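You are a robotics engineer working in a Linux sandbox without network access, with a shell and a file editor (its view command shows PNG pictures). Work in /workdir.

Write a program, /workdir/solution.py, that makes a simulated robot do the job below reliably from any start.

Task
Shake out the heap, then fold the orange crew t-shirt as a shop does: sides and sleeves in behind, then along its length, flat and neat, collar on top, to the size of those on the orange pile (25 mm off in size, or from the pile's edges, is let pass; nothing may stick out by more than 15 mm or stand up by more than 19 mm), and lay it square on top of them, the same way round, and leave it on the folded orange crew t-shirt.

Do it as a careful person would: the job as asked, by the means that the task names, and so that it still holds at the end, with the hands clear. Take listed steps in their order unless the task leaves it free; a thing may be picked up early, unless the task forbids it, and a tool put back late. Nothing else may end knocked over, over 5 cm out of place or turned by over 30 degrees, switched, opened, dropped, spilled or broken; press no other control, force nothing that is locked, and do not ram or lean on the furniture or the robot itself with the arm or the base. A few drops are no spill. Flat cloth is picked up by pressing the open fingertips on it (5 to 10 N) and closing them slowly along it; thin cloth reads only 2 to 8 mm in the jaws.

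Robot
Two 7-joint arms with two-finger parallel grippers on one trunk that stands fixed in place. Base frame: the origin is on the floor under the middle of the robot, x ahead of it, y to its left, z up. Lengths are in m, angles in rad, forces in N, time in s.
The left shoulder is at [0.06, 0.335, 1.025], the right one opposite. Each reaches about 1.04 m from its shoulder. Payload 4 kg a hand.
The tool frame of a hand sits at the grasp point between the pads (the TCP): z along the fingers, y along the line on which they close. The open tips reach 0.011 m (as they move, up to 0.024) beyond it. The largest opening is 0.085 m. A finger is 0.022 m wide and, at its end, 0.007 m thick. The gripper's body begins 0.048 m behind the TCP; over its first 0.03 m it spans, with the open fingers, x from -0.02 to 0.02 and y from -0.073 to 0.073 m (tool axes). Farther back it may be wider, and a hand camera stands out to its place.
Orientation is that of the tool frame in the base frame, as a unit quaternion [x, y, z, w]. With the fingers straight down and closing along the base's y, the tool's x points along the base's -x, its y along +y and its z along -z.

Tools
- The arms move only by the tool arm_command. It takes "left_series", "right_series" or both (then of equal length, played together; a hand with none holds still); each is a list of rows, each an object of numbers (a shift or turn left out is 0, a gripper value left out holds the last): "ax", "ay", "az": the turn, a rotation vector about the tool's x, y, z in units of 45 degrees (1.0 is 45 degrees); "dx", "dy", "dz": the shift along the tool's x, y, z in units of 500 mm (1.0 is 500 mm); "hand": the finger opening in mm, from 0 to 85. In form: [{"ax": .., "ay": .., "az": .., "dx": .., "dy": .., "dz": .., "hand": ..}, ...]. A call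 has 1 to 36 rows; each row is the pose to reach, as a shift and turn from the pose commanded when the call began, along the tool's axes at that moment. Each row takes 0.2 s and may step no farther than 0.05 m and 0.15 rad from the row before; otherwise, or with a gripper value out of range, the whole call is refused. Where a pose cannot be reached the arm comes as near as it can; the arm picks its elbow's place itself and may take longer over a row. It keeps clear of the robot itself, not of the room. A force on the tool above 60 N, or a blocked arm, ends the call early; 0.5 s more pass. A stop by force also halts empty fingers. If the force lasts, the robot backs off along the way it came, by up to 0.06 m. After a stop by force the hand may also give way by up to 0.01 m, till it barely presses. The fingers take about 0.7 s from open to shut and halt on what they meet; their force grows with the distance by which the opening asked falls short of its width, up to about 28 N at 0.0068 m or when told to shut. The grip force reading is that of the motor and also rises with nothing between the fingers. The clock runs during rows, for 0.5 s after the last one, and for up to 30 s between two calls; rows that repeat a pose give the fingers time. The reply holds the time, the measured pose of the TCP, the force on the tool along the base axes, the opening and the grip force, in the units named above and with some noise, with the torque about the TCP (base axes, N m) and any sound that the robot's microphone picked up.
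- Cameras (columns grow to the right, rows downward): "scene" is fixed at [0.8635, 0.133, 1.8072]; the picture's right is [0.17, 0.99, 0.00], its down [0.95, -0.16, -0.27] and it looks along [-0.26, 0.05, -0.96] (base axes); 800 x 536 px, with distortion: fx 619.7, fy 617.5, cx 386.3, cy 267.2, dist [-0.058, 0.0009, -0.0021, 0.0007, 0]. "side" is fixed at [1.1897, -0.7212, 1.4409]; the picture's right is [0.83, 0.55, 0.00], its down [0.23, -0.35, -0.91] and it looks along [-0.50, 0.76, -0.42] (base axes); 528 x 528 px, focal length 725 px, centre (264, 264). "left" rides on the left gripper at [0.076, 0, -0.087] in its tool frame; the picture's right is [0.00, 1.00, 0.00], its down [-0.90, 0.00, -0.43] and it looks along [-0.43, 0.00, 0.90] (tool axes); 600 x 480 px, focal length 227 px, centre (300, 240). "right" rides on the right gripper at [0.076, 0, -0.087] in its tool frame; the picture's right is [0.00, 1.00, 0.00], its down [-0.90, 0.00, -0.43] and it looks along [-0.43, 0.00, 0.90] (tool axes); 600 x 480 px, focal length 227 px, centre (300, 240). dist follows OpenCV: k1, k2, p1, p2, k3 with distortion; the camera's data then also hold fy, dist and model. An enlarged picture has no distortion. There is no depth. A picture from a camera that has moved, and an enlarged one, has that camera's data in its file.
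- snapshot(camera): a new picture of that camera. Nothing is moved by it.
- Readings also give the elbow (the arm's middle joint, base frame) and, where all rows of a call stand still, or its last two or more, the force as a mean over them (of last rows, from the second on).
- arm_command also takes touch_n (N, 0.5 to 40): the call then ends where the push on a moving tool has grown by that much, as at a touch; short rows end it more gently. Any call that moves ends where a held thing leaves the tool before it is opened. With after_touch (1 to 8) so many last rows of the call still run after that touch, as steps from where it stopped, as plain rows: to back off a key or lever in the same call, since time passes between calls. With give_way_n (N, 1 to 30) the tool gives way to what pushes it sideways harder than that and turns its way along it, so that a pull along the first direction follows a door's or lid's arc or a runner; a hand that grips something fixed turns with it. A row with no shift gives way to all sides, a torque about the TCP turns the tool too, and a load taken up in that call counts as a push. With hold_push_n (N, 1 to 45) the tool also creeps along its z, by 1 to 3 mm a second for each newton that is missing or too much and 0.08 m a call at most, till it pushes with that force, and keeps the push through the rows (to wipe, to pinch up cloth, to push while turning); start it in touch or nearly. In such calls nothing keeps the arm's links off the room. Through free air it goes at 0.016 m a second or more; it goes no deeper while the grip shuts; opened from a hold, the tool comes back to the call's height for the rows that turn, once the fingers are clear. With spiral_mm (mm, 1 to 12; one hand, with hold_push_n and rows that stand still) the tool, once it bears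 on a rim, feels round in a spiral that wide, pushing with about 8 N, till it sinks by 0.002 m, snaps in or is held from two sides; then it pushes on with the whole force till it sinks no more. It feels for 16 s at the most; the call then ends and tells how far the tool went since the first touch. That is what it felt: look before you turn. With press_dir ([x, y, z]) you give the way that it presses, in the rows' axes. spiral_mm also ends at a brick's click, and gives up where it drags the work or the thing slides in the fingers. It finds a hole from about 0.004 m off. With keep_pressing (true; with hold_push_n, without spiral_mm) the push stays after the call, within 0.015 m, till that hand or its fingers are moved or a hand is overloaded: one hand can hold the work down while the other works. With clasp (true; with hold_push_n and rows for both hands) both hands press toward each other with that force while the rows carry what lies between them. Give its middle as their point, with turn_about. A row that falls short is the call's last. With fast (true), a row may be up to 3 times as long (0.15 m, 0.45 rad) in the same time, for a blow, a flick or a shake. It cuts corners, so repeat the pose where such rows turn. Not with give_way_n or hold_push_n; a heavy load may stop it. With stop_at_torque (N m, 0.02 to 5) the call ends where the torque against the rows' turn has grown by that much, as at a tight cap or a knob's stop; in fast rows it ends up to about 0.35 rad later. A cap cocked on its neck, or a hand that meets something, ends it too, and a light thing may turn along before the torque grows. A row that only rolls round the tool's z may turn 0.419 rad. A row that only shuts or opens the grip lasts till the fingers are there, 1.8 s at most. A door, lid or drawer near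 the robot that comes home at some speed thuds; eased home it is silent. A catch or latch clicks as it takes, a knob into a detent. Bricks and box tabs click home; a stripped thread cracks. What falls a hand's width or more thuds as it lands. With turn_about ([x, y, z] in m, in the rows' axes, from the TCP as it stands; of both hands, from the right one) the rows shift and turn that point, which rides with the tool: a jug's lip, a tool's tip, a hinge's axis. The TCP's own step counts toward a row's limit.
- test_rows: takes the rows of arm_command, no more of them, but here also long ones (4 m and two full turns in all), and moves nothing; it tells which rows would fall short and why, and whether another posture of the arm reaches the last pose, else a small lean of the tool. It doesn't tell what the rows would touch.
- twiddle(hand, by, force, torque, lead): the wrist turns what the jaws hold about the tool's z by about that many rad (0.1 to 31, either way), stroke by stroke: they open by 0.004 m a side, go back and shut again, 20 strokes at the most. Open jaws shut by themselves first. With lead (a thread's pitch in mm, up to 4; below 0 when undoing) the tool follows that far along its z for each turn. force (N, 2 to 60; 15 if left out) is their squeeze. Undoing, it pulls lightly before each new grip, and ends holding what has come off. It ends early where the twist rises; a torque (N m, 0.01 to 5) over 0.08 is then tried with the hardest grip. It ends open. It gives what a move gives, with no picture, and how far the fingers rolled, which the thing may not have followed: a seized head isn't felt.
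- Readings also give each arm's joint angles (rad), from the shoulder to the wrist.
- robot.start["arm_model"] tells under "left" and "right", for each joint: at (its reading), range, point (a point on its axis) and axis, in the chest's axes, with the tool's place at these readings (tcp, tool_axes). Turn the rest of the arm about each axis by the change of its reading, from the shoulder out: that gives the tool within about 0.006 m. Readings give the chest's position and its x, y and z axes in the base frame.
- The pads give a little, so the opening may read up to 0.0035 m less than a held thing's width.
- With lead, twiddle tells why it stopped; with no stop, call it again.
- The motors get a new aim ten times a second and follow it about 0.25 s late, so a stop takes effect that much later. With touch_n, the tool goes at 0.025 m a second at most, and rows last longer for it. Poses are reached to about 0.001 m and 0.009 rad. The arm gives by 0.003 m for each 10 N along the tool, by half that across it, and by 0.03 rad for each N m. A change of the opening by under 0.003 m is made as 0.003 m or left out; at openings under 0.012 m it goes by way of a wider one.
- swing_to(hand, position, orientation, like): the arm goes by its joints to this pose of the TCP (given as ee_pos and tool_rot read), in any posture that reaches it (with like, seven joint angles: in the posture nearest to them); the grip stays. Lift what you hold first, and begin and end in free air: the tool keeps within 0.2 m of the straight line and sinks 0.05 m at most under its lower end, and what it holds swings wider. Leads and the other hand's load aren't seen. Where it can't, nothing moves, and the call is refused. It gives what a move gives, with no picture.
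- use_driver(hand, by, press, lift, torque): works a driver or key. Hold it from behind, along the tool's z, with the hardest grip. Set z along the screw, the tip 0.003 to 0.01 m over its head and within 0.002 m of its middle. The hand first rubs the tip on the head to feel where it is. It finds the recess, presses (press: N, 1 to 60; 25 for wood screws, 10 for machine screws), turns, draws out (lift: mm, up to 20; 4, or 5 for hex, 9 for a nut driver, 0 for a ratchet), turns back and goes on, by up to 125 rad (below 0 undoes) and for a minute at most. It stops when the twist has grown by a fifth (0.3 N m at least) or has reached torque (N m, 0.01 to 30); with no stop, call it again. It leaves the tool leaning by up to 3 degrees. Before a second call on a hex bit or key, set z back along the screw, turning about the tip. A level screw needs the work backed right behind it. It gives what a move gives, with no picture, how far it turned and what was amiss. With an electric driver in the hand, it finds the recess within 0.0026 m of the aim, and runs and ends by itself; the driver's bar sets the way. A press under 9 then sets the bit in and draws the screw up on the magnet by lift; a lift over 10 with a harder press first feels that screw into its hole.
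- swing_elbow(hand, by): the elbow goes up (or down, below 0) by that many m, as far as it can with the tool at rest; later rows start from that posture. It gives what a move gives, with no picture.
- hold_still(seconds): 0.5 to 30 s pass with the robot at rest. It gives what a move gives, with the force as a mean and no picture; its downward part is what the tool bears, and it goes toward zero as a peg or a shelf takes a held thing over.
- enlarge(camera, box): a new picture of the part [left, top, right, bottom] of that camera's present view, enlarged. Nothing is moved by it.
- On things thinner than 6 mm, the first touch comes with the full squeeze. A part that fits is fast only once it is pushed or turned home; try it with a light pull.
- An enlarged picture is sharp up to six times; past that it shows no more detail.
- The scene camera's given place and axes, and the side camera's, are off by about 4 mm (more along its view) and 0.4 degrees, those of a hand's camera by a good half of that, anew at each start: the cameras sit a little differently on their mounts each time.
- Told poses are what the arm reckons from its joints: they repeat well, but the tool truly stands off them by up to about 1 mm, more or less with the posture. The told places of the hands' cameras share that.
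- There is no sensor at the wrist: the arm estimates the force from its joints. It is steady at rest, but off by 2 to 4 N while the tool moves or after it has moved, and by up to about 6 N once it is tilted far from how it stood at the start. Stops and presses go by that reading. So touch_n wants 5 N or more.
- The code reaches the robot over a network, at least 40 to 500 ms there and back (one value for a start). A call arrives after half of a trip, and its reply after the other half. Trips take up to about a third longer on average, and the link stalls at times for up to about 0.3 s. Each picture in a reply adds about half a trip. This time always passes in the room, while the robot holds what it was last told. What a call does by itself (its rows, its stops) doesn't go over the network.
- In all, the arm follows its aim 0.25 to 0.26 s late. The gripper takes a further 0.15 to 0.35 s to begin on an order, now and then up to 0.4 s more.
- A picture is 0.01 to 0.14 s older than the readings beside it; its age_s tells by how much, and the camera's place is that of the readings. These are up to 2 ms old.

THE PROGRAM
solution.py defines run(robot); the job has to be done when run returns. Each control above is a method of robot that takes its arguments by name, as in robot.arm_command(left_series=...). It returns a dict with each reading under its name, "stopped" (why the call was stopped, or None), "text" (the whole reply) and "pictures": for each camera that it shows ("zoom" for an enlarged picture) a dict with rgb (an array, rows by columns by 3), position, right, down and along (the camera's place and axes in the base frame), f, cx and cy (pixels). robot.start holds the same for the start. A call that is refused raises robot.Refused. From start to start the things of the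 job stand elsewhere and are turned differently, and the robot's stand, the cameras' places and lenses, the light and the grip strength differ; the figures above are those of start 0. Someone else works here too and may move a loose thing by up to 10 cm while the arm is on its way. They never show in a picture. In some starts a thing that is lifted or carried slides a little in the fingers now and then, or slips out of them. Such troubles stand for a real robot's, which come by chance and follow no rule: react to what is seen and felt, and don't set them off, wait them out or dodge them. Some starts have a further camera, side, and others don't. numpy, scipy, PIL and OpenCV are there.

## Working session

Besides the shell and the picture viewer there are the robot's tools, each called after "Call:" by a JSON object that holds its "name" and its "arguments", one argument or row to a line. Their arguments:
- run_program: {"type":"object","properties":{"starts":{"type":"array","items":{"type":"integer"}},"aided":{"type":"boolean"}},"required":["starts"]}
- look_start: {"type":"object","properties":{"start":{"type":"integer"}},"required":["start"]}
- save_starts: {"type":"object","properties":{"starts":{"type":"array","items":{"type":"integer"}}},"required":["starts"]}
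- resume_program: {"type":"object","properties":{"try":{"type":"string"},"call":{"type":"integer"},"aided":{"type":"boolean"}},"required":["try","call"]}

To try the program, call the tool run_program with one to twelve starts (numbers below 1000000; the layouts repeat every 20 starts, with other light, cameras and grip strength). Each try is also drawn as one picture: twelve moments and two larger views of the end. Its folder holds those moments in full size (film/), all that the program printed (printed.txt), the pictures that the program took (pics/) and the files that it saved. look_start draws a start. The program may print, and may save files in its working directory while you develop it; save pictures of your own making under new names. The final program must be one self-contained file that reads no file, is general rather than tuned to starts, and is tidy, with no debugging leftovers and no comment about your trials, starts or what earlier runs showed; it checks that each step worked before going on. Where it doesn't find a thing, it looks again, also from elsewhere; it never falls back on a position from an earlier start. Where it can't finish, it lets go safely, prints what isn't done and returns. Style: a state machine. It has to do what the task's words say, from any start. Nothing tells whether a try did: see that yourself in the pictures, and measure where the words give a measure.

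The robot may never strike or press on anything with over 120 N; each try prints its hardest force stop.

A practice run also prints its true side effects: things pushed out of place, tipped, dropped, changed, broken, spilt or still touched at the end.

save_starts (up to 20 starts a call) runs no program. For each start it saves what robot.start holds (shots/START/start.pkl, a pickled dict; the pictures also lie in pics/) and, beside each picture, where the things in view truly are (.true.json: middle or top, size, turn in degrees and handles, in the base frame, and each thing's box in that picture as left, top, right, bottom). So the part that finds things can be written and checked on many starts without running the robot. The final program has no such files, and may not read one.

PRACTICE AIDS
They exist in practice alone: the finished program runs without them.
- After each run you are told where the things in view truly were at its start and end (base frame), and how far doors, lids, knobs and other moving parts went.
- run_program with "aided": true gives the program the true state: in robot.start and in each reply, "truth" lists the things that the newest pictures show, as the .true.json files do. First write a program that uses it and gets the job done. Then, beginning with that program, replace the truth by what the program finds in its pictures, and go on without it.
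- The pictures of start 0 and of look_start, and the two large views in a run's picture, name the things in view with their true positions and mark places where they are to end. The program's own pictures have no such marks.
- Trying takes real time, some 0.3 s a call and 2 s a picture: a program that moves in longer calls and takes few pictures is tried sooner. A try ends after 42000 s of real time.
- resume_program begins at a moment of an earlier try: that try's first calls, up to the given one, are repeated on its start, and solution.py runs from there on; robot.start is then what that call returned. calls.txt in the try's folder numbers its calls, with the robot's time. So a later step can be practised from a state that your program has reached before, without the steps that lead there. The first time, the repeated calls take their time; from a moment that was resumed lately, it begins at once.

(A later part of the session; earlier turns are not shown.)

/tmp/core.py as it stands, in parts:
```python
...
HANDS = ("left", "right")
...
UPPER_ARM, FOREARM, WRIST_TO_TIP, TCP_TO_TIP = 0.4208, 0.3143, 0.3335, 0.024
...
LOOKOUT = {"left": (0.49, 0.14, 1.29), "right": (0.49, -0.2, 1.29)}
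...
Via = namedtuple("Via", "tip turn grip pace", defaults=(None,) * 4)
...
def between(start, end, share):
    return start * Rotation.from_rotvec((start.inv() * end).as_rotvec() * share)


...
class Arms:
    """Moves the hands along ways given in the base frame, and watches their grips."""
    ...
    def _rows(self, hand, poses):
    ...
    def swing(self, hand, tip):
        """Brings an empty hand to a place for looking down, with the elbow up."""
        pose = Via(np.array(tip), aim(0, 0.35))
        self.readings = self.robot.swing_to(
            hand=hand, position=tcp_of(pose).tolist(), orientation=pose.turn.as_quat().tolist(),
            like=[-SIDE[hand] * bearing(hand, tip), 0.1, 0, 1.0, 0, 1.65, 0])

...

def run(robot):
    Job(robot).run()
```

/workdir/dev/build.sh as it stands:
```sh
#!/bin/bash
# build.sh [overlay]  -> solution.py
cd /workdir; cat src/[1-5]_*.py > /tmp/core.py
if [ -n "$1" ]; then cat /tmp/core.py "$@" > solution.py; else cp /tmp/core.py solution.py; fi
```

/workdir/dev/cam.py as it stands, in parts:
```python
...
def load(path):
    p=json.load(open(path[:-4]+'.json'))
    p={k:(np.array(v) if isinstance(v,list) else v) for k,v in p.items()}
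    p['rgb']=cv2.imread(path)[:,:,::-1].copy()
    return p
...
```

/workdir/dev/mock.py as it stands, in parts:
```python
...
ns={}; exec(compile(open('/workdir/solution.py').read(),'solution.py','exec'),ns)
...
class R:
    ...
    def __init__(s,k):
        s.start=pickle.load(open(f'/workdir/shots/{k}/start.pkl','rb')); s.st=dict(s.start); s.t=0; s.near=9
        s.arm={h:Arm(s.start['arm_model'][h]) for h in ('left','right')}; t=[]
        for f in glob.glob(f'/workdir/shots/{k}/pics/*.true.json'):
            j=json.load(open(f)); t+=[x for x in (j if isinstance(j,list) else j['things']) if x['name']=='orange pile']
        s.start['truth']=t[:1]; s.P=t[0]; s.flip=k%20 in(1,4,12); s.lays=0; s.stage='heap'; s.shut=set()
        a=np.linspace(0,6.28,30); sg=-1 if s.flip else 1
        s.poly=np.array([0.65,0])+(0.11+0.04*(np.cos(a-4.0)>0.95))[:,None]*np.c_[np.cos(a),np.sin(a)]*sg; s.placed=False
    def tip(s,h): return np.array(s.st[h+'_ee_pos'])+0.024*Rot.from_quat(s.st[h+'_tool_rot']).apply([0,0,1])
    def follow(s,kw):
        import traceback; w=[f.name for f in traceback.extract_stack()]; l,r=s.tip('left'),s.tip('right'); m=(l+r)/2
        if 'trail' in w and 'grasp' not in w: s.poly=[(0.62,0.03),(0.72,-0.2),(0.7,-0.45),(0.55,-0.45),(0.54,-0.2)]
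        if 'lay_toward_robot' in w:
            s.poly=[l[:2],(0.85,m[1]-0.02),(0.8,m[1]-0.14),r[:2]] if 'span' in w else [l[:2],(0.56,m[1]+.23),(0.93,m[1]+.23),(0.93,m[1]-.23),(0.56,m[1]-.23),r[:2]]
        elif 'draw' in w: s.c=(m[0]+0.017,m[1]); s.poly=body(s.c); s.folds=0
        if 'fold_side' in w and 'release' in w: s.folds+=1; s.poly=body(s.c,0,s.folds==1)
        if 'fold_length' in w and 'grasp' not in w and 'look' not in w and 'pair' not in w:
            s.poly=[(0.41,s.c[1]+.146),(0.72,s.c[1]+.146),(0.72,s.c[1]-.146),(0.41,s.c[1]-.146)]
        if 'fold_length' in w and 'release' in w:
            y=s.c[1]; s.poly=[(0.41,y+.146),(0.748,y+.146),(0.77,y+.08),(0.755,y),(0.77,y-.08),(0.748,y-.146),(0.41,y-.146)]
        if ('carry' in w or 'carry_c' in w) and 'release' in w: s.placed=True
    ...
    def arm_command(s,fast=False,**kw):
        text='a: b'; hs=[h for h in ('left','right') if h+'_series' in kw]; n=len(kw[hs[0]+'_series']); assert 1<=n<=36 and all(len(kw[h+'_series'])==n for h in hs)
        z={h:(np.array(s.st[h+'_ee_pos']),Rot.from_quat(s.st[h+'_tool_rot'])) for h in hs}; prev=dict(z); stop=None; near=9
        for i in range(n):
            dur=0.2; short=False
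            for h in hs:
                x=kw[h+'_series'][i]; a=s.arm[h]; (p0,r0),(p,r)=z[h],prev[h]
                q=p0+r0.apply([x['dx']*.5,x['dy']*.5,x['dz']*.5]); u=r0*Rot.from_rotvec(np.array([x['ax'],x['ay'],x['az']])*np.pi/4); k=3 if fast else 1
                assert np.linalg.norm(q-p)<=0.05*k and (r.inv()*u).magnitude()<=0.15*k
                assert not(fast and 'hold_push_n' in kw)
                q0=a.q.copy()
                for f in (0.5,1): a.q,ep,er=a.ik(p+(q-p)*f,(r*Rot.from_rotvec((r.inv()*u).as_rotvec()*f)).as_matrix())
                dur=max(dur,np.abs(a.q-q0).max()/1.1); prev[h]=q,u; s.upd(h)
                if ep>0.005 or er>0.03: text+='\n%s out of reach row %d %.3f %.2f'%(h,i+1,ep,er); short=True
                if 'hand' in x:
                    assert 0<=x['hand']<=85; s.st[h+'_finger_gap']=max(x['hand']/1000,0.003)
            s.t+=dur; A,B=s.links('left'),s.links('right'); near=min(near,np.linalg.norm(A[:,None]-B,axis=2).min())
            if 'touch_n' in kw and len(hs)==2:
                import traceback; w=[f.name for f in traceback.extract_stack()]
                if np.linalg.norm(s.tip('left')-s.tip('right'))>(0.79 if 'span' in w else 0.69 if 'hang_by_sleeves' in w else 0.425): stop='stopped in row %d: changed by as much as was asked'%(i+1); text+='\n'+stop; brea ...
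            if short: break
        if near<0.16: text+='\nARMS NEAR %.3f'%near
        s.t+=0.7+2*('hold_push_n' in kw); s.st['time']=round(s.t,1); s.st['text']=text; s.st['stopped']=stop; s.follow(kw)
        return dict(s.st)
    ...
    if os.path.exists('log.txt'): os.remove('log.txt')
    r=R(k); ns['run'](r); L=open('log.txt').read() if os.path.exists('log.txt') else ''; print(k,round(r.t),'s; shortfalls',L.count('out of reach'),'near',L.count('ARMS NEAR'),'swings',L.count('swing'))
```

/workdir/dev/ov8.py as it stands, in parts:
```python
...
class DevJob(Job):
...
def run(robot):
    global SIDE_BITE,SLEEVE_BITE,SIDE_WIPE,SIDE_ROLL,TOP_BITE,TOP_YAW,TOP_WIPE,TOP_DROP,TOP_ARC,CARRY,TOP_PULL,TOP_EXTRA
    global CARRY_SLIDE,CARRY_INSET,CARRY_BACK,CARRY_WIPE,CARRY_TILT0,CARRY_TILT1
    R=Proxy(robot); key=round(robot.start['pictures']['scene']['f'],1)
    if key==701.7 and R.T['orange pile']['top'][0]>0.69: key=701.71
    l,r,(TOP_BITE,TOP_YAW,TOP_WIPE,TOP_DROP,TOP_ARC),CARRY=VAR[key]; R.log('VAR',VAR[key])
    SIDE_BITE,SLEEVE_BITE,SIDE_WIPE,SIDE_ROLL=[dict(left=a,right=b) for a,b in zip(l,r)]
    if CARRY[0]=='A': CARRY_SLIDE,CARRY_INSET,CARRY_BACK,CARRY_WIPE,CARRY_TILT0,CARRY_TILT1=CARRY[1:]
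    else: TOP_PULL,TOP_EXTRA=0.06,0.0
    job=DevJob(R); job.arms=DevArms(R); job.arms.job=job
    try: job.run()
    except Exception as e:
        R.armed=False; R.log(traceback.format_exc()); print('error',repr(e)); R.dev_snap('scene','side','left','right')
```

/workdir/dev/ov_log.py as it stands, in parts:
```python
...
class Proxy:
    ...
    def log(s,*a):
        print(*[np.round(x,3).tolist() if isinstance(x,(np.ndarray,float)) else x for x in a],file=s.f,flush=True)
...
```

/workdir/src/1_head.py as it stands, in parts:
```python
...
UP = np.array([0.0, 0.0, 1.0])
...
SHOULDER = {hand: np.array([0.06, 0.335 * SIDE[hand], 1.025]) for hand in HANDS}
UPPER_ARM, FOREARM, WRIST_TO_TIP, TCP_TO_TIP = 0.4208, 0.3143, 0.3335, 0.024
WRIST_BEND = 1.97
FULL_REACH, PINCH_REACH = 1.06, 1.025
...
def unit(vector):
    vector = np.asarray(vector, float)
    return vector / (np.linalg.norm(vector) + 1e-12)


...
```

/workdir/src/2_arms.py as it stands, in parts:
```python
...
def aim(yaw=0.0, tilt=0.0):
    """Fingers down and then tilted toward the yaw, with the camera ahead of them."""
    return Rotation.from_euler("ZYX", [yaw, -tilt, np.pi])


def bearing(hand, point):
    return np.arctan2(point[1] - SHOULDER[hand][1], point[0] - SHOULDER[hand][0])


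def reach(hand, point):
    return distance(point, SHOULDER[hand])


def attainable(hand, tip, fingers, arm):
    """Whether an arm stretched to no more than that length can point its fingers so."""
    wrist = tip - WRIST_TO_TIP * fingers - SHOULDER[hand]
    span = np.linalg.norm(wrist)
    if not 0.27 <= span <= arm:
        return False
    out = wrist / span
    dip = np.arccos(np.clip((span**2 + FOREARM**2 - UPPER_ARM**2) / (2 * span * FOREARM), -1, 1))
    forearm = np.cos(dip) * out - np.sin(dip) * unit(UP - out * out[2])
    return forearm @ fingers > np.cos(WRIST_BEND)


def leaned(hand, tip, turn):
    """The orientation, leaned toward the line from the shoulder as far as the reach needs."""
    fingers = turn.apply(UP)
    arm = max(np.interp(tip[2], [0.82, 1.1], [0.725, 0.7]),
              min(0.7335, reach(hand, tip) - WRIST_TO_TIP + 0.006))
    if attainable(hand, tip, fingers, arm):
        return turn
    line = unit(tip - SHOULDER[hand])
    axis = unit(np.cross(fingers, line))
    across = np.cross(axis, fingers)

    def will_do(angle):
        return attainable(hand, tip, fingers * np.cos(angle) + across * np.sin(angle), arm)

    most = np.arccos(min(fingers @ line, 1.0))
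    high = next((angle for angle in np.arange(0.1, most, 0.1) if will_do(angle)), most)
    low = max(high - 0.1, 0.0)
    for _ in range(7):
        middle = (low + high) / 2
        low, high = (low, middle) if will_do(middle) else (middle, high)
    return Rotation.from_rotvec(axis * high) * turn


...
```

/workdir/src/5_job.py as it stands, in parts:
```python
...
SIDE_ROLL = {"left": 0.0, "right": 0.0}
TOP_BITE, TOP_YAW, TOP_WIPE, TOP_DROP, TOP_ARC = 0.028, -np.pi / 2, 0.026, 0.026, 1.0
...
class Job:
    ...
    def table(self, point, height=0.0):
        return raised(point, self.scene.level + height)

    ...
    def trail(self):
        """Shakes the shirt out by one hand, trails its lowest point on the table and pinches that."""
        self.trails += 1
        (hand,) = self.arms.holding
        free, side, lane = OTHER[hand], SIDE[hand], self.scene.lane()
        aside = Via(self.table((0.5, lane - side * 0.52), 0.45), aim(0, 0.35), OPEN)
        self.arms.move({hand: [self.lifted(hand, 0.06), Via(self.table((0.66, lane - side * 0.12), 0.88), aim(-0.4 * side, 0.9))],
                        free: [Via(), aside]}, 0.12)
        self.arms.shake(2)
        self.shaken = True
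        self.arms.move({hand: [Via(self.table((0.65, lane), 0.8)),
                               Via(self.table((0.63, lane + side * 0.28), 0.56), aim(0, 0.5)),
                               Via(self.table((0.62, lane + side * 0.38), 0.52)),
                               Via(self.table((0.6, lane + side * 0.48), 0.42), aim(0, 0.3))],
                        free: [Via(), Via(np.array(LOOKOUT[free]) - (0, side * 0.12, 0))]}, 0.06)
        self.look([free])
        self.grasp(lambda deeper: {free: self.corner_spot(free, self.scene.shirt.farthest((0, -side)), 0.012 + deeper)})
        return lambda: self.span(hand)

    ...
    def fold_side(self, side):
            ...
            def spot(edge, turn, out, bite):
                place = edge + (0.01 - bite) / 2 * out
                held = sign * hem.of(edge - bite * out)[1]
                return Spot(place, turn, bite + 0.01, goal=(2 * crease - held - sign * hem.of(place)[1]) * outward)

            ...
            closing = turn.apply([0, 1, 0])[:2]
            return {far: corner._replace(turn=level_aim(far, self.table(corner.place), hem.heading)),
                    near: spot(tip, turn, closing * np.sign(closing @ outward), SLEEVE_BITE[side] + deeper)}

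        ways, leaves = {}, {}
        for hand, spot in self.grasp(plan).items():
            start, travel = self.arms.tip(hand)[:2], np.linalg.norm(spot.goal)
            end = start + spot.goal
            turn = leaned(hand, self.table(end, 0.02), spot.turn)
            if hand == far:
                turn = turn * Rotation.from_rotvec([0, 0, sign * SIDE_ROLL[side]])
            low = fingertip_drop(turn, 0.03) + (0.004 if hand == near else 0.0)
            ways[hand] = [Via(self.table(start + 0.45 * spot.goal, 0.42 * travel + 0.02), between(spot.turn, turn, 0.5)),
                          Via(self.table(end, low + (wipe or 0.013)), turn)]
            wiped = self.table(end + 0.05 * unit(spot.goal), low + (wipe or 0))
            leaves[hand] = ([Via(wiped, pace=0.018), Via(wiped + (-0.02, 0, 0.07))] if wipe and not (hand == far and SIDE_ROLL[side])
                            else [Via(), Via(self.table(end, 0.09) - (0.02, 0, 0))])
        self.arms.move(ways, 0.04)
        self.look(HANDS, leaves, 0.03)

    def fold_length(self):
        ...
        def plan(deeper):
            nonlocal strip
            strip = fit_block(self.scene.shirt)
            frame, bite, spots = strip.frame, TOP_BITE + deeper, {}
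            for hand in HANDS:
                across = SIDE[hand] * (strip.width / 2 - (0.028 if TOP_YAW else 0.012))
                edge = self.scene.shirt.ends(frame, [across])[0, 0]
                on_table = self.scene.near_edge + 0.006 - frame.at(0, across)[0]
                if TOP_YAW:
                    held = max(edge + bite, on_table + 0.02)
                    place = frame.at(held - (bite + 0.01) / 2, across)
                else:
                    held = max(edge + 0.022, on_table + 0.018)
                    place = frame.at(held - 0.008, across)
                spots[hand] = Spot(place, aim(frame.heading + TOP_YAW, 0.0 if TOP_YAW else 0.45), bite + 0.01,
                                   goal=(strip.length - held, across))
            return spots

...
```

```bash
cd /workdir; python3 - <<'E'
def sub(path,a,b,cnt=1):
    s=open(path).read(); assert a in s,(path,a); open(path,'w').write(s.replace(a,b,cnt))
sub('dev/mock.py','(0.85,m[1]-0.02),(0.8,m[1]-0.14)','(0.86,m[1]+0.14),(0.8,m[1]+0.02)')
sub('src/5_job.py','free: [Via(), Via(np.array(LOOKOUT[free]) - (0, side * 0.12, 0))]}','free: [Via(), Via(), Via(np.array(LOOKOUT[free]))]}')
E
cat > dev/sh.sh <<'E'
#!/bin/bash
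# short log view
grep -v '^     [JK]\|snapshot\|enlarge' "$1" | sed 's/\[0.0, 0.0, 0.0\]//g; s#grasp/grasp#grasp#; s#release/release#release#; s#fold_sides/##; s#fold_side/fold_side#fold_side#; s#fold_length/fold_length#fold_length#; s#hang_by_sleeves#sleeves#; s#grasp/press_and_shut#pinch#' | cut -c1-${2:-200}
E
chmod +x dev/sh.sh; dev/build.sh dev/ov_log.py dev/ov8.py; time python3 dev/mock.py 1000; dev/sh.sh /tmp/m/1000/log.txt | sed 's/wall [0-9]* //' | tail -n +42 | head -90
```

```text
The shirt lies folded on the pile.
1000 251 s; shortfalls 0 near 8 swings 5
#44 sleeves/pull_taut[20] t 75.2 L [0.62, 0.211, 1.48] 3.0 0.1  R [0.62, -0.489, 1.48] 3.0 0.0 
     ! stopped in row 8: changed by as much as was asked
#45 sleeves/pull_taut[1] t 76.1 L [0.62, 0.203, 1.48] 3.0 0.1  R [0.62, -0.481, 1.48] 3.0 0.0 
#46 sleeves/shake/shake[9] t 78.6 L [0.62, 0.203, 1.48] 3.0 0.1  R [0.62, -0.481, 1.48] 3.0 0.0 
#49 sleeves/lay_toward_robot/draw[19] t 83.7 L [0.47, 0.201, 0.765] 3.0 0.1  R [0.47, -0.483, 0.765] 3.0 0.0 
#52 sleeves/look/release[9] t 87.0 L [0.49, 0.14, 1.29] 85.0 0.1  R [0.49, -0.2, 1.29] 85.0 0.0 
== STATE survey
   survey area 0.219 print False hem ([0.926, -0.14], np.float64(0.0), False, np.float64(0.456))
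== STATE spread
   spot left [0.911, 0.073] deeper 0.0 open 0.045 fingers [0.548, -0.0, -0.836]
   spot right [0.911, -0.353] deeper 0.0 open 0.045 fingers [0.408, -0.0, -0.913]
#55 spread/grasp[6] t 89.6 L [0.872, 0.073, 0.845] 45.0 0.1  R [0.882, -0.353, 0.848] 45.0 0.0 
#58 spread/grasp[4] t 91.6 L [0.913, 0.075, 0.748] 45.0 0.1  R [0.915, -0.355, 0.746] 45.0 0.0 
#59 spread/pinch[3] t 94.9 L [0.913, 0.075, 0.748] 3.0 0.1  R [0.915, -0.355, 0.746] 3.0 0.0 
#60 spread/grasp[1] t 95.8 L [0.913, 0.075, 0.77] 3.0 0.1  R [0.915, -0.355, 0.768] 3.0 0.0 
#61 spread/hold_up[9] t 98.4 L [0.62, 0.091, 1.5] 3.0 0.1  R [0.62, -0.309, 1.5] 3.0 0.0 
#62 spread/pull_taut[10] t 99.7 L [0.62, 0.106, 1.5] 3.0 0.1  R [0.62, -0.324, 1.5] 3.0 0.0 
     ! stopped in row 3: changed by as much as was asked
#63 spread/pull_taut[1] t 100.6 L [0.62, 0.098, 1.5] 3.0 0.1  R [0.62, -0.316, 1.5] 3.0 0.0 
#64 spread/shake/shake[9] t 103.1 L [0.62, 0.098, 1.5] 3.0 0.1  R [0.62, -0.316, 1.5] 3.0 0.0 
#67 spread/draw[23] t 109.2 L [1.026, 0.099, 0.762] 3.0 0.1  R [1.026, -0.317, 0.762] 3.0 0.0 
#70 spread/look/release[10] t 113.0 L [0.49, 0.14, 1.29] 85.0 0.1  R [0.49, -0.2, 1.29] 85.0 0.0 
== STATE survey
   survey area 0.303 print False hem ([1.038, -0.108], np.float64(0.0), np.True_, np.float64(0.666))
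== STATE fold_sides
   spot left [1.005, 0.115] deeper 0.0 open 0.03 fingers [0.78, -0.072, -0.622]
   spot right [0.509, 0.173] deeper 0.0 open 0.035 fingers [0.446, 0.516, -0.732]
#73 fold_side/grasp[6] t 116.1 L [0.951, 0.12, 0.832] 30.0 0.1  R [0.477, 0.136, 0.839] 35.0 0.0 
#76 fold_side/grasp[4] t 118.2 L [1.005, 0.117, 0.751] 30.0 0.1  R [0.507, 0.175, 0.75] 35.0 0.0 
     ! ARMS NEAR 0.156
#77 fold_side/pinch[3] t 121.5 L [1.005, 0.117, 0.751] 3.0 0.1  R [0.507, 0.175, 0.75] 3.0 0.0 
#78 fold_side/grasp[1] t 122.4 L [1.005, 0.117, 0.773] 3.0 0.1  R [0.507, 0.175, 0.772] 3.0 0.0 
     ! ARMS NEAR 0.156
#81 fold_side[9] t 125.4 L [1.005, -0.029, 0.765] 3.0 0.1  R [0.506, -0.089, 0.764] 3.0 0.0 
     ! ARMS NEAR 0.129
#86 fold_side/look/release[13] t 133.1 L [0.49, 0.14, 1.29] 85.0 0.1  R [0.49, -0.2, 1.29] 85.0 0.0 
#87 fold_side/look/swing[0] t 140.6 L [0.49, 0.14, 1.29] 85.0 0.1  R [0.49, -0.2, 1.29] 85.0 0.0 
#88 fold_side/look/swing[0] t 148.1 L [0.49, 0.14, 1.29] 85.0 0.1  R [0.49, -0.2, 1.29] 85.0 0.0 
   after side left widths [0.352, 0.424, 0.388, 0.372, 0.372, 0.372, 0.372, 0.372]
   spot right [1.013, -0.327] deeper 0.0 open 0.038 fingers [0.717, 0.001, -0.697]
   spot left [0.512, -0.387] deeper 0.0 open 0.045 fingers [0.353, -0.583, -0.732]
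#93 fold_side/grasp[7] t 151.3 L [0.487, -0.346, 0.839] 45.0 0.1  R [0.963, -0.327, 0.837] 38.0 0.0 
#96 fold_side/grasp[4] t 153.3 L [0.512, -0.387, 0.75] 45.0 0.1  R [1.015, -0.329, 0.75] 38.0 0.0 
#97 fold_side/pinch[3] t 156.6 L [0.512, -0.387, 0.75] 3.0 0.1  R [1.015, -0.329, 0.75] 3.0 0.0 
#98 fold_side/grasp[1] t 157.5 L [0.512, -0.387, 0.772] 3.0 0.1  R [1.015, -0.329, 0.772] 3.0 0.0 
#101 fold_side[9] t 160.5 L [0.512, -0.126, 0.764] 3.0 0.1  R [1.015, -0.196, 0.761] 3.0 0.0 
     ! ARMS NEAR 0.114
#106 fold_side/look/release[13] t 165.7 L [0.49, 0.14, 1.29] 85.0 0.1  R [0.49, -0.2, 1.29] 85.0 0.0 
#107 fold_side/look/swing[0] t 173.2 L [0.49, 0.14, 1.29] 85.0 0.1  R [0.49, -0.2, 1.29] 85.0 0.0 
   after side right widths [0.29, 0.29, 0.288, 0.288, 0.29, 0.29, 0.29, 0.288]
== STATE fold_length
   spot left [0.405, 0.008] deeper 0.0 open 0.038 fingers [-0.0, -0.0, -1.0]
   spot right [0.405, -0.226] deeper 0.0 open 0.038 fingers [-0.0, -0.0, -1.0]
#112 fold_length/grasp[6] t 176.1 L [0.405, 0.008, 0.85] 38.0 0.1  R [0.405, -0.226, 0.85] 38.0 0.0 
     ! ARMS NEAR 0.159
#115 fold_length/grasp[4] t 178.1 L [0.405, 0.008, 0.742] 38.0 0.1  R [0.403, -0.228, 0.742] 38.0 0.0 
     ! ARMS NEAR 0.160
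#116 fold_length/pinch[3] t 181.4 L [0.405, 0.008, 0.742] 3.0 0.1  R [0.403, -0.228, 0.742] 3.0 0.0 
#117 fold_length/grasp[1] t 182.3 L [0.405, 0.008, 0.764] 3.0 0.1  R [0.403, -0.228, 0.764] 3.0 0.0 
#121 fold_length[11] t 186.0 L [0.468, 0.008, 1.038] 3.0 0.1  R [0.468, -0.226, 1.038] 3.0 0.0 
     ! ARMS NEAR 0.159
#124 fold_length[10] t 189.2 L [0.717, 0.008, 0.766] 3.0 0.1  R [0.717, -0.226, 0.766] 3.0 0.0 
     ! ARMS NEAR 0.159
#130 fold_length/look/release[14] t 194.2 L [0.49, 0.14, 1.29] 85.0 0.1  R [0.49, -0.2, 1.29] 85.0 0.0 
   packet [0.41, -0.109] 0.3 0.357 0.29
#134 fold_length/pair[3] t 196.5 L [0.49, 0.14, 1.29] 85.0 0.1  R [0.565, -0.158, 1.027] 85.0 0.0 
#135 fold_length/pair[1] t 197.4 L [0.49, 0.14, 1.29] 85.0 0.1  R [0.565, -0.158, 1.027] 85.0 0.0 
#137 fold_length/pair[1] t 198.3 L [0.49, 0.14, 1.29] 85.0 0.1  R [0.565, -0.058, 1.027] 85.0 0.0 
#138 fold_length/pair[1] t 199.2 L [0.49, 0.14, 1.29] 85.0 0.1  R [0.565, -0.058, 1.027] 85.0 0.0 
#140 fold_length/look[3] t 200.6 L [0.49, 0.14, 1.29] 85.0 0.1  R [0.49, -0.2, 1.29] 85.0 0.0 
== STATE carry
#143 carry/measure_pile/measure_pile/over_pile[3] t 202.5 L [0.694, 0.428, 1.187] 85.0 0.1  R [0.49, -0.2, 1.29] 85.0 0.0 
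== measured level 0.74 edge 0.398 lane -0.103 pile [0.719, 0.431] 14.1 0.372 0.286 top 0.787
   true {'top': [0.72, 0.431, 0.785], 'size': [0.3, 0.37], 'yaw': -76.0}
   spot left [0.693, 0.024] deeper 0.0 open 0.052 fingers [0.0, -0.0, -1.0]
   spot right [0.674, -0.24] deeper 0.0 open 0.052 fingers [0.0, -0.0, -1.0]
#145 carry/grasp[5] t 204.6 L [0.693, 0.024, 0.85] 52.0 0.1  R [0.674, -0.24, 0.85] 52.0 0.0 
#148 carry/grasp[4] t 206.6 L [0.693, 0.026, 0.742] 52.0 0.1  R [0.674, -0.24, 0.742] 52.0 0.0 
#149 carry/pinch[5] t 210.3 L [0.693, 0.014, 0.742] 3.0 0.1  R [0.674, -0.228, 0.742] 3.0 0.0 
#150 carry/grasp[1] t 211.2 L [0.693, 0.014, 0.764] 3.0 0.1  R [0.674, -0.228, 0.764] 3.0 0.0 
#154 carry[19] t 217.2 L [0.47, 0.484, 1.111] 3.0 0.1  R [0.505, 0.262, 1.111] 3.0 0.0 
#156 carry[14] t 221.0 L [0.794, 0.565, 0.804] 3.0 0.1  R [0.829, 0.343, 0.805] 3.0 0.0 
#162 carry/release[9] t 224.8 L [0.751, 0.619, 0.898] 50.0 0.1  R [0.813, 0.29, 0.899] 50.0 0.0 
== STATE inspect
#164 inspect/inspect[6] t 227.8 L [0.651, 0.619, 1.148] 85.0 0.1  R [0.49, -0.2, 1.29] 85.0 0.0 
#165 inspect/inspect/over_pile[2] t 229.0 L [0.696, 0.431, 1.187] 85.0 0.1  R [0.49, -0.2, 1.29] 85.0 0.0 
   FINAL None {'name': 'orange pile', 'top': [0.72, 0.431, 0.785], 'size': [0.3, 0.37], 'yaw': -76.0}
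#169 inspect/pair[1] t 230.8 L [0.696, 0.381, 1.074] 85.0 0.1  R [0.49, -0.2, 1.29] 85.0 0.0 
#170 inspect/pair[1] t 231.7 L [0.696, 0.381, 1.074] 85.0 0.1  R [0.49, -0.2, 1.29] 85.0 0.0 
#172 inspect/pair[1] t 232.7 L [0.696, 0.481, 1.074] 85.0 0.1  R [0.49, -0.2, 1.29] 85.0 0.0 
real	0m17.719s
user	0m16.733s
sys	0m1.797s
```

```bash
cd /workdir; python3 - <<'E'
def sub(path,a,b,cnt=1):
    s=open(path).read(); assert a in s,(path,a); open(path,'w').write(s.replace(a,b,cnt))
sub('src/5_job.py','''            ways[hand] = [Via(self.table(start + 0.45 * spot.goal, 0.42 * travel + 0.02), between(spot.turn, turn, 0.5)),
''','''            ways[hand] = [Via(self.table(start + 0.3 * spot.goal, min(0.36 * travel + 0.015, 0.075))),
                          Via(self.table(start + 0.7 * spot.goal, min(0.36 * travel + 0.015, 0.075)), turn),
''')
sub('dev/mock.py',"s.t+=dur; A,B","s.rec.append((s.tag(),[(np.round(s.st[h+'_ee_pos'],4).tolist() if h not in hs else prev[h][0].round(4).tolist(),np.round(s.st[h+'_tool_rot'] if h not in hs else prev[h][1].as_quat(),4).tolist()) for h in ('left','right')])); s.t+=dur; A,B")
sub('dev/mock.py',"s.t=0; s.near=9","s.t=0; s.rec=[]")
sub('dev/mock.py',"    def tip(s,h):","""    def tag(s):
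        import traceback; return '/'.join(f.name for f in traceback.extract_stack() if f.name in('pick','trail','span','hang_by_sleeves','spread','fold_side','fold_length','carry','carry_c','inspect','pair','look','grasp','release'))
    def tip(s,h):""")
sub('dev/mock.py',"r=R(k); ns['run'](r);","r=R(k); ns['run'](r); pickle.dump(r.rec,open('rec.pkl','wb'));")
E
dev/build.sh dev/ov_log.py dev/ov8.py; (python3 dev/mock.py 1000 1021 1042 1063 1084 1105 & python3 dev/mock.py 1128 1149 1172 1195 1216 1238; wait) 2>&1 | grep -v 'lies folded'; grep -h 'ARMS NEAR' /tmp/m/*/log.txt | sort | head -5; grep -l 'TROUBLE\|Trace' /tmp/m/*/log.txt
```

```text
1000 251 s; shortfalls 0 near 8 swings 5
fold_sides a hand did not get to its place
fold_sides a hand did not get to its place
fold_sides a hand did not get to its place
fold_sides a hand did not get to its place
fold_sides a hand did not get to its place
Not done: the shirt could not be spread out and folded.
1021 690 s; shortfalls 15 near 7 swings 10
1042 249 s; shortfalls 0 near 8 swings 5
fold_sides a hand did not get to its place
fold_sides a hand did not get to its place
fold_sides a hand did not get to its place
fold_sides a hand did not get to its place
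fold_sides a hand did not get to its place
Not done: the shirt could not be spread out and folded.
1063 702 s; shortfalls 15 near 5 swings 11
fold_sides a hand did not get to its place
fold_sides a hand did not get to its place
fold_sides a hand did not get to its place
fold_sides a hand did not get to its place
fold_sides a hand did not get to its place
Not done: the shirt could not be spread out and folded.
1084 712 s; shortfalls 15 near 5 swings 12
1105 250 s; shortfalls 0 near 8 swings 5
fold_length a hand did not get to its place
fold_length a hand did not get to its place
fold_length a hand did not get to its place
fold_length a hand did not get to its place
fold_length a hand did not get to its place
Not done: the shirt could not be spread out and folded.
1128 873 s; shortfalls 25 near 10 swings 17
1149 252 s; shortfalls 0 near 8 swings 5
fold_sides a hand did not get to its place
fold_sides a hand did not get to its place
fold_sides a hand did not get to its place
fold_sides a hand did not get to its place
fold_sides a hand did not get to its place
Not done: the shirt could not be spread out and folded.
1172 704 s; shortfalls 15 near 7 swings 11
fold_length a hand did not get to its place
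fold_length a hand did not get to its place
fold_length a hand did not get to its place
fold_length a hand did not get to its place
fold_length a hand did not get to its place
Not done: the shirt could not be spread out and folded.
1195 887 s; shortfalls 25 near 12 swings 18
1216 250 s; shortfalls 0 near 8 swings 5
fold_sides a hand did not get to its place
fold_sides a hand did not get to its place
fold_sides a hand did not get to its place
fold_sides a hand did not get to its place
fold_sides a hand did not get to its place
Not done: the shirt could not be spread out and folded.
1238 701 s; shortfalls 15 near 7 swings 11
     ! ARMS NEAR 0.137
     ! ARMS NEAR 0.138
     ! ARMS NEAR 0.139
     ! ARMS NEAR 0.142
     ! ARMS NEAR 0.143
/tmp/m/1021/log.txt
/tmp/m/1063/log.txt
/tmp/m/1084/log.txt
/tmp/m/1128/log.txt
/tmp/m/1172/log.txt
/tmp/m/1195/log.txt
/tmp/m/1238/log.txt
```

```bash
cd /workdir; for k in 1021 1128; do grep -m1 -B14 TROUBLE /tmp/m/$k/log.txt | grep -v snapshot | sed 's/\[0.0, 0.0, 0.0\]//g' | cut -c1-180; done; python3 -c "
import pickle,numpy as np; s=pickle.load(open('shots/0/start.pkl','rb')); print(np.round(s['arm_model']['left']['range'],2))"
```

```text
     J [0.5, 1.6, 0.5, 0.4, -0.2, 0.1, -0.4] [0.4, 0.8, 0.3, 2.3, 0.8, -0.9, -0.2]
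#86 fold_side/look/release/release[11] t 133.0 wall 8 L [0.656, 0.082, 1.136] 85.0 0.1  R [0.501, -0.182, 1.134] 85.0 0.0 
     ! right out of reach row 9 0.021 0.01
     J [0.8, 0.4, 0.5, 1.3, -0.0, 1.0, -0.3] [-2.3, -0.0, -2.5, 1.6, 3.1, -1.0, -3.1]
#87 fold_side/look/release/release[2] t 134.0 wall 8 L [0.573, 0.111, 1.213] 85.0 0.1  R [0.506, -0.242, 1.209] 85.0 0.0 
     ! right out of reach row 1 0.052 0.02
     J [0.8, 0.3, 0.5, 1.1, 0.0, 1.4, -0.4] [-2.5, -0.1, -2.5, 1.3, 3.1, -1.4, -3.1]
#88 fold_side/look/release/release[1] t 135.2 wall 8 L [0.49, 0.14, 1.29] 85.0 0.1  R [0.487, -0.297, 1.283] 85.0 0.0 
     ! right out of reach row 1 0.097 0.05
     J [0.8, 0.3, 0.5, 0.8, -0.0, 1.8, -0.4] [-2.6, -0.1, -2.5, 1.0, 3.1, -1.7, -3.1]
== TROUBLE fold_sides a hand did not get to its place 
   enlarge right call 110 fold_sides/fold_side
   after side right widths [0.288, 0.29, 0.29, 0.288, 0.288, 0.29, 0.29, 0.288]
== STATE fold_length
   spot left [0.414, 0.016] deeper 0.0 open 0.038 fingers [0.435, -0.0, -0.9]
   spot right [0.414, -0.25] deeper 0.0 open 0.038 fingers [0.435, -0.0, -0.9]
#112 fold_length/fold_length/grasp/grasp[8] t 177.9 wall 10 L [0.389, 0.022, 0.87] 38.0 0.1  R [0.45, -0.222, 0.922] 38.0 0.0 
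     ! right out of reach row 7 0.085 0.03
     J [1.0, 0.4, -0.0, 2.1, 0.8, 0.6, -1.6] [-0.8, 0.5, -1.5, 2.5, 1.9, 0.8, -2.2]
#113 fold_length/fold_length/grasp/grasp[1] t 180.0 wall 10 L [0.384, 0.016, 0.848] 38.0 0.1  R [0.562, -0.251, 0.784] 38.0 0.0 
     ! right out of reach row 1 0.190 0.02
     J [1.1, 0.4, 0.0, 2.1, 0.8, 0.5, -1.8] [-0.9, 2.0, -1.4, 2.5, 3.0, 1.5, -1.5]
== TROUBLE fold_length a hand did not get to its place 
[[-3.05  3.05]
 [-2.2   2.2 ]
 [-3.05  3.05]
 [ 0.03  2.53]
 [-3.05  3.05]
 [-2.04  2.04]
 [-3.05  3.05]]
```

```bash
cd /workdir; python3 - <<'E'
def sub(path,a,b,cnt=1):
    s=open(path).read(); assert a in s,(path,a); open(path,'w').write(s.replace(a,b,cnt))
sub('src/2_arms.py','if not 0.27 <= span <= arm:','if not FOLDED_ARM <= span <= arm:')
sub('src/1_head.py','WRIST_BEND = 1.97','WRIST_BEND, FOLDED_ARM = 1.97, 0.3')
sub('src/2_arms.py','''    """The orientation, leaned toward the line from the shoulder as far as the reach needs."""''','''    """The orientation, leaned as far as the reach needs: outward for far places, down for near ones."""''')
sub('src/2_arms.py','''    line = unit(tip - SHOULDER[hand])
''','''    line = unit(tip - SHOULDER[hand]) if reach(hand, tip) > FOLDED_ARM + WRIST_TO_TIP else -UP
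''')
sub('src/5_job.py','''            turn = leaned(hand, self.table(end, 0.02), spot.turn)
            if hand == far:
                turn = turn * Rotation.from_rotvec([0, 0, sign * SIDE_ROLL[side]])
''','''            if hand == far:
                turn = leaned(hand, self.table(end, 0.02), spot.turn) * Rotation.from_rotvec([0, 0, sign * SIDE_ROLL[side]])
            else:
                turn = aim(0.6 * bearing(hand, end), 0.42)
''')
sub('src/5_job.py','min(0.36 * travel + 0.015, 0.075)), turn),','min(0.36 * travel + 0.015, 0.075)), between(spot.turn, turn, 0.5)),')
sub('src/5_job.py','0.0 if TOP_YAW else 0.45','0.0 if TOP_YAW else 0.12')
E
dev/build.sh dev/ov_log.py dev/ov8.py; (python3 dev/mock.py 1000 1021 1042 1063 1084 1105 & python3 dev/mock.py 1128 1149 1172 1195 1216 1238; wait) 2>&1 | grep -v 'lies folded' | uniq; grep -h 'ARMS NEAR' /tmp/m/*/log.txt | sort | head -5; grep -l 'TROUBLE\|Trace' /tmp/m/*/log.txt
```

```text
spread a hand did not get to its place
survey the cloth is not of the expected shape
1000 185 s; shortfalls 54 near 0 swings 4
spread a hand did not get to its place
fold_sides no cloth where a corner should be
1021 226 s; shortfalls 64 near 0 swings 6
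spread a hand did not get to its place
survey the cloth is not of the expected shape
1042 176 s; shortfalls 45 near 0 swings 3
spread a hand did not get to its place
survey the cloth is not of the expected shape
1063 181 s; shortfalls 57 near 0 swings 3
spread a hand did not get to its place
survey the cloth is not of the expected shape
1084 180 s; shortfalls 57 near 0 swings 3
spread a hand did not get to its place
fold_sides the cloth is not of the expected shape
1105 222 s; shortfalls 63 near 0 swings 5
spread a hand did not get to its place
fold_sides the cloth is not of the expected shape
1128 230 s; shortfalls 63 near 0 swings 6
spread a hand did not get to its place
survey the cloth is not of the expected shape
1149 181 s; shortfalls 57 near 0 swings 3
spread a hand did not get to its place
fold_sides the cloth is not of the expected shape
1172 217 s; shortfalls 65 near 0 swings 4
spread a hand did not get to its place
fold_sides no cloth where a corner should be
1195 231 s; shortfalls 67 near 0 swings 6
spread a hand did not get to its place
fold_sides the cloth is not of the expected shape
1216 228 s; shortfalls 62 near 0 swings 6
spread a hand did not get to its place
survey the cloth is not of the expected shape
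1238 176 s; shortfalls 43 near 0 swings 3
/tmp/m/1000/log.txt
/tmp/m/1021/log.txt
/tmp/m/1042/log.txt
/tmp/m/1063/log.txt
/tmp/m/1084/log.txt
/tmp/m/1105/log.txt
/tmp/m/1128/log.txt
/tmp/m/1149/log.txt
/tmp/m/1172/log.txt
/tmp/m/1195/log.txt
/tmp/m/1216/log.txt
/tmp/m/1238/log.txt
```

```bash
cd /workdir; python3 - <<'E'
def sub(path,a,b,cnt=1):
    s=open(path).read(); assert a in s,(path,a); open(path,'w').write(s.replace(a,b,cnt))
sub('src/2_arms.py','''    line = unit(tip - SHOULDER[hand]) if reach(hand, tip) > FOLDED_ARM + WRIST_TO_TIP else -UP
''','''    line = -UP if reach(hand, tip - WRIST_TO_TIP * fingers) < FOLDED_ARM else unit(tip - SHOULDER[hand])
''')
E
dev/build.sh dev/ov_log.py dev/ov8.py; (python3 dev/mock.py 1000 1021 1042 1063 1084 1105 & python3 dev/mock.py 1128 1149 1172 1195 1216 1238; wait) 2>&1 | grep -v 'lies folded' | uniq; grep -h 'ARMS NEAR' /tmp/m/*/log.txt | sort | head -5; grep -l 'TROUBLE\|Trace' /tmp/m/*/log.txt;  dev/sh.sh /tmp/m/1084/log.txt | sed 's/wall [0-9]* //' | grep -A14 'STATE carry'
```

```text
1128 231 s; shortfalls 0 near 2 swings 3
1149 234 s; shortfalls 0 near 8 swings 3
1172 232 s; shortfalls 0 near 8 swings 3
1195 234 s; shortfalls 0 near 9 swings 3
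1216 233 s; shortfalls 0 near 8 swings 3
1238 234 s; shortfalls 0 near 15 swings 3
1000 233 s; shortfalls 0 near 8 swings 3
1021 232 s; shortfalls 0 near 17 swings 3
1042 232 s; shortfalls 0 near 8 swings 3
1063 234 s; shortfalls 0 near 4 swings 3
1084 234 s; shortfalls 0 near 12 swings 3
1105 232 s; shortfalls 0 near 8 swings 3
     ! ARMS NEAR 0.136
     ! ARMS NEAR 0.138
     ! ARMS NEAR 0.139
     ! ARMS NEAR 0.142
     ! ARMS NEAR 0.143
== STATE carry_c
#141 carry_c/measure_pile/measure_pile/over_pile[3] t 185.2 L [0.688, 0.445, 1.187] 85.0 0.1  R [0.49, -0.2, 1.29] 85.0 0.1 
== measured level 0.74 edge 0.398 lane -0.06 pile [0.712, 0.45] 3.7 0.371 0.287 top 0.787
   true {'top': [0.713, 0.45, 0.785], 'size': [0.3, 0.37], 'yaw': -86.0}
   spot left [0.43, 0.045] deeper 0.0 open 0.06 fingers [-0.0, -0.0, -1.0]
   spot right [0.43, -0.175] deeper 0.0 open 0.06 fingers [-0.0, -0.0, -1.0]
#143 carry_c/grasp[6] t 187.6 L [0.43, 0.045, 0.85] 60.0 0.1  R [0.43, -0.175, 0.85] 60.0 0.1 
     ! ARMS NEAR 0.145
#146 carry_c/grasp[4] t 189.6 L [0.428, 0.045, 0.742] 60.0 0.1  R [0.428, -0.177, 0.742] 60.0 0.1 
     ! ARMS NEAR 0.146
#147 carry_c/pinch[3] t 192.9 L [0.428, 0.045, 0.742] 3.0 0.1  R [0.428, -0.177, 0.742] 3.0 0.1 
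     ! ARMS NEAR 0.147
#148 carry_c/grasp[1] t 193.8 L [0.428, 0.045, 0.764] 3.0 0.1  R [0.428, -0.177, 0.764] 3.0 0.1 
     ! ARMS NEAR 0.147
#151 carry_c[23] t 199.6 L [0.64, 0.555, 1.197] 3.0 0.1  R [0.654, 0.336, 1.197] 3.0 0.1 
```

```bash
cd /workdir; python3 - <<'E'
import pickle,numpy as np,itertools
segs=[]
for k,want in ((1000,('trail','span','hang_by','spread','fold_side','fold_length','carry')),(1084,('fold_side','fold_length','carry')),(1216,('carry',)),(1063,('fold_length','carry')),(1238,('carry',))):
    rec=pickle.load(open(f'/tmp/m/{k}/rec.pkl','rb'))
    cur=[];L=[]
    for i,(tag,p) in enumerate(rec):
        top=tag.split('/')[0]
        home=all(np.linalg.norm(np.array(p[j][0])-[0.482,(0.14,-0.2)[j],1.3125])<0.01 for j in (0,1))
        if cur and cur[0][0].split('/')[0]!=top: L.append(cur); cur=[]
        cur.append((tag,p))
        if home: L.append(cur); cur=[]
    for c in L:
        if len(c)>6 and c[0][0].startswith(want) and 'pair' not in c[0][0]:
            # drop rows that do not move
            d=[c[0]]+[b for a,b in zip(c,c[1:]) if a[1]!=b[1]]
            idx=sorted(set(np.round(np.linspace(0,len(d)-1,min(len(d),34))).astype(int)))
            segs.append((f'{k} {c[0][0]}',[d[i][1] for i in idx]))
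print([(n,len(s)) for n,s in segs])
open('/tmp/tr.py','w').write('SEGS='+repr(segs)+'''
def run(robot):
    a=Arms(robot); f=open('log.txt','w')
    for h in ('right','left'): a.swing(h,LOOKOUT[h])
    for name,poses in SEGS:
        kw={}
        for j,h in enumerate(HANDS):
            vs=[]
            for p in poses:
                r=Rotation.from_quat(p[j][1]); vs.append(Via(np.array(p[j][0])+TCP_TO_TIP*r.apply(UP),r))
            kw[h+'_series']=a._rows(h,vs)
        try: t=robot.test_rows(**kw)['text']
        except robot.Refused as e: t='REFUSED '+str(e)
        print(name,'|',t[:900],file=f,flush=True)
''')
E
dev/build.sh /tmp/tr.py
```

```text
[('1000 trail', 34), ('1000 span', 34), ('1000 hang_by_sleeves/look/release/release', 34), ('1000 spread/grasp/grasp', 34), ('1000 fold_side/fold_side/grasp/grasp', 32), ('1000 fold_side/fold_side/grasp/grasp', 33), ('1000 fold_length/fold_length/grasp/grasp', 34), ('1000 carry', 34), ('1084 fold_side/fold_side/grasp/grasp', 34), ('1084 fold_side/fold_side/grasp/grasp', 32), ('1084 fold_length/fold_length/grasp/grasp', 34), ('1084 carry_c', 34), ('1216 carry_c', 34), ('1063 fold_length/fold_length/grasp/grasp', 34), ('1063 carry', 34), ('1238 carry_c', 34)]
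```

Call:
{"name": "run_program", "arguments": {
  "starts": [0],
  "aided": true
}}

```text
start 0: the program ran to its end; ended at 19 s after 18 calls; force stops 0; side effects: none; picture: runs/009_start0/film.png
truly, at the start (base frame, m): orange pile top [0.72, 0.431, 0.785], turned -76.0 degrees; orange crew t-shirt middle [0.644, 0.025, 0.781], its own corners (two of the hem, then the upper outer ends) [[0.549, 0.012, 0.749], [0.652, 0.047, 0.741], [0.558, -0.082, 0.748], [0.569, 0.089, 0.741]], the middle of its top edge [0.75, -0.01, 0.744], 12% lying open; folded orange crew t-shirt middle [0.718, 0.436, 0.778], turned -75.0 degrees; folded orange crew t-shirt middle [0.723, 0.432, 0.758], turned -78.0 degrees; shirt board middle [0.72, 0.431, 0.744], turned -76.0 degrees
truly, at the end (base frame, m): orange pile top [0.72, 0.431, 0.785], turned -76.0 degrees; orange crew t-shirt middle [0.644, 0.025, 0.781], its own corners (two of the hem, then the upper outer ends) [[0.549, 0.012, 0.749], [0.652, 0.047, 0.741], [0.558, -0.082, 0.748], [0.569, 0.089, 0.741]], the middle of its top edge [0.75, -0.01, 0.744], 12% lying open
```

```bash
cd /workdir; cat runs/009_start0/log.txt | cut -c1-700
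```

```text
1000 trail | every row is in reach
1000 span | every row is in reach
1000 hang_by_sleeves/look/release/release | REFUSED row 29 goes too far
1000 spread/grasp/grasp | REFUSED row 33 goes too far
1000 fold_side/fold_side/grasp/grasp | every row is in reach
1000 fold_side/fold_side/grasp/grasp | every row is in reach
1000 fold_length/fold_length/grasp/grasp | every row is in reach
1000 carry | every row is in reach
1084 fold_side/fold_side/grasp/grasp | every row is in reach
1084 fold_side/fold_side/grasp/grasp | every row is in reach
1084 fold_length/fold_length/grasp/grasp | every row is in reach
1084 carry_c | every row is in reach
1216 carry_c | every row is in reach
1063 fold_length/fold_length/grasp/grasp | every row is in reach
1063 carry | every row is in reach
1238 carry_c | every row is in reach
```

```bash
cd /workdir; python3 - <<'E'
def sub(path,a,b,cnt=1):
    s=open(path).read(); assert a in s,(path,a); open(path,'w').write(s.replace(a,b,cnt))
sub('dev/ov8.py',"    job=DevJob(R);","""    global displacement
    real=displacement
    def displacement(*a):
        r=real(*a); R.log('   shift',r); return r
    job=DevJob(R);""")
E
dev/build.sh dev/ov_log.py dev/ov8.py; python3 dev/mock.py 1149; grep -c shift /tmp/m/1149/log.txt; cp solution.py dev/sol_b8.py
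```

```text
The shirt lies folded on the pile.
1149 234 s; shortfalls 0 near 8 swings 3
13
```

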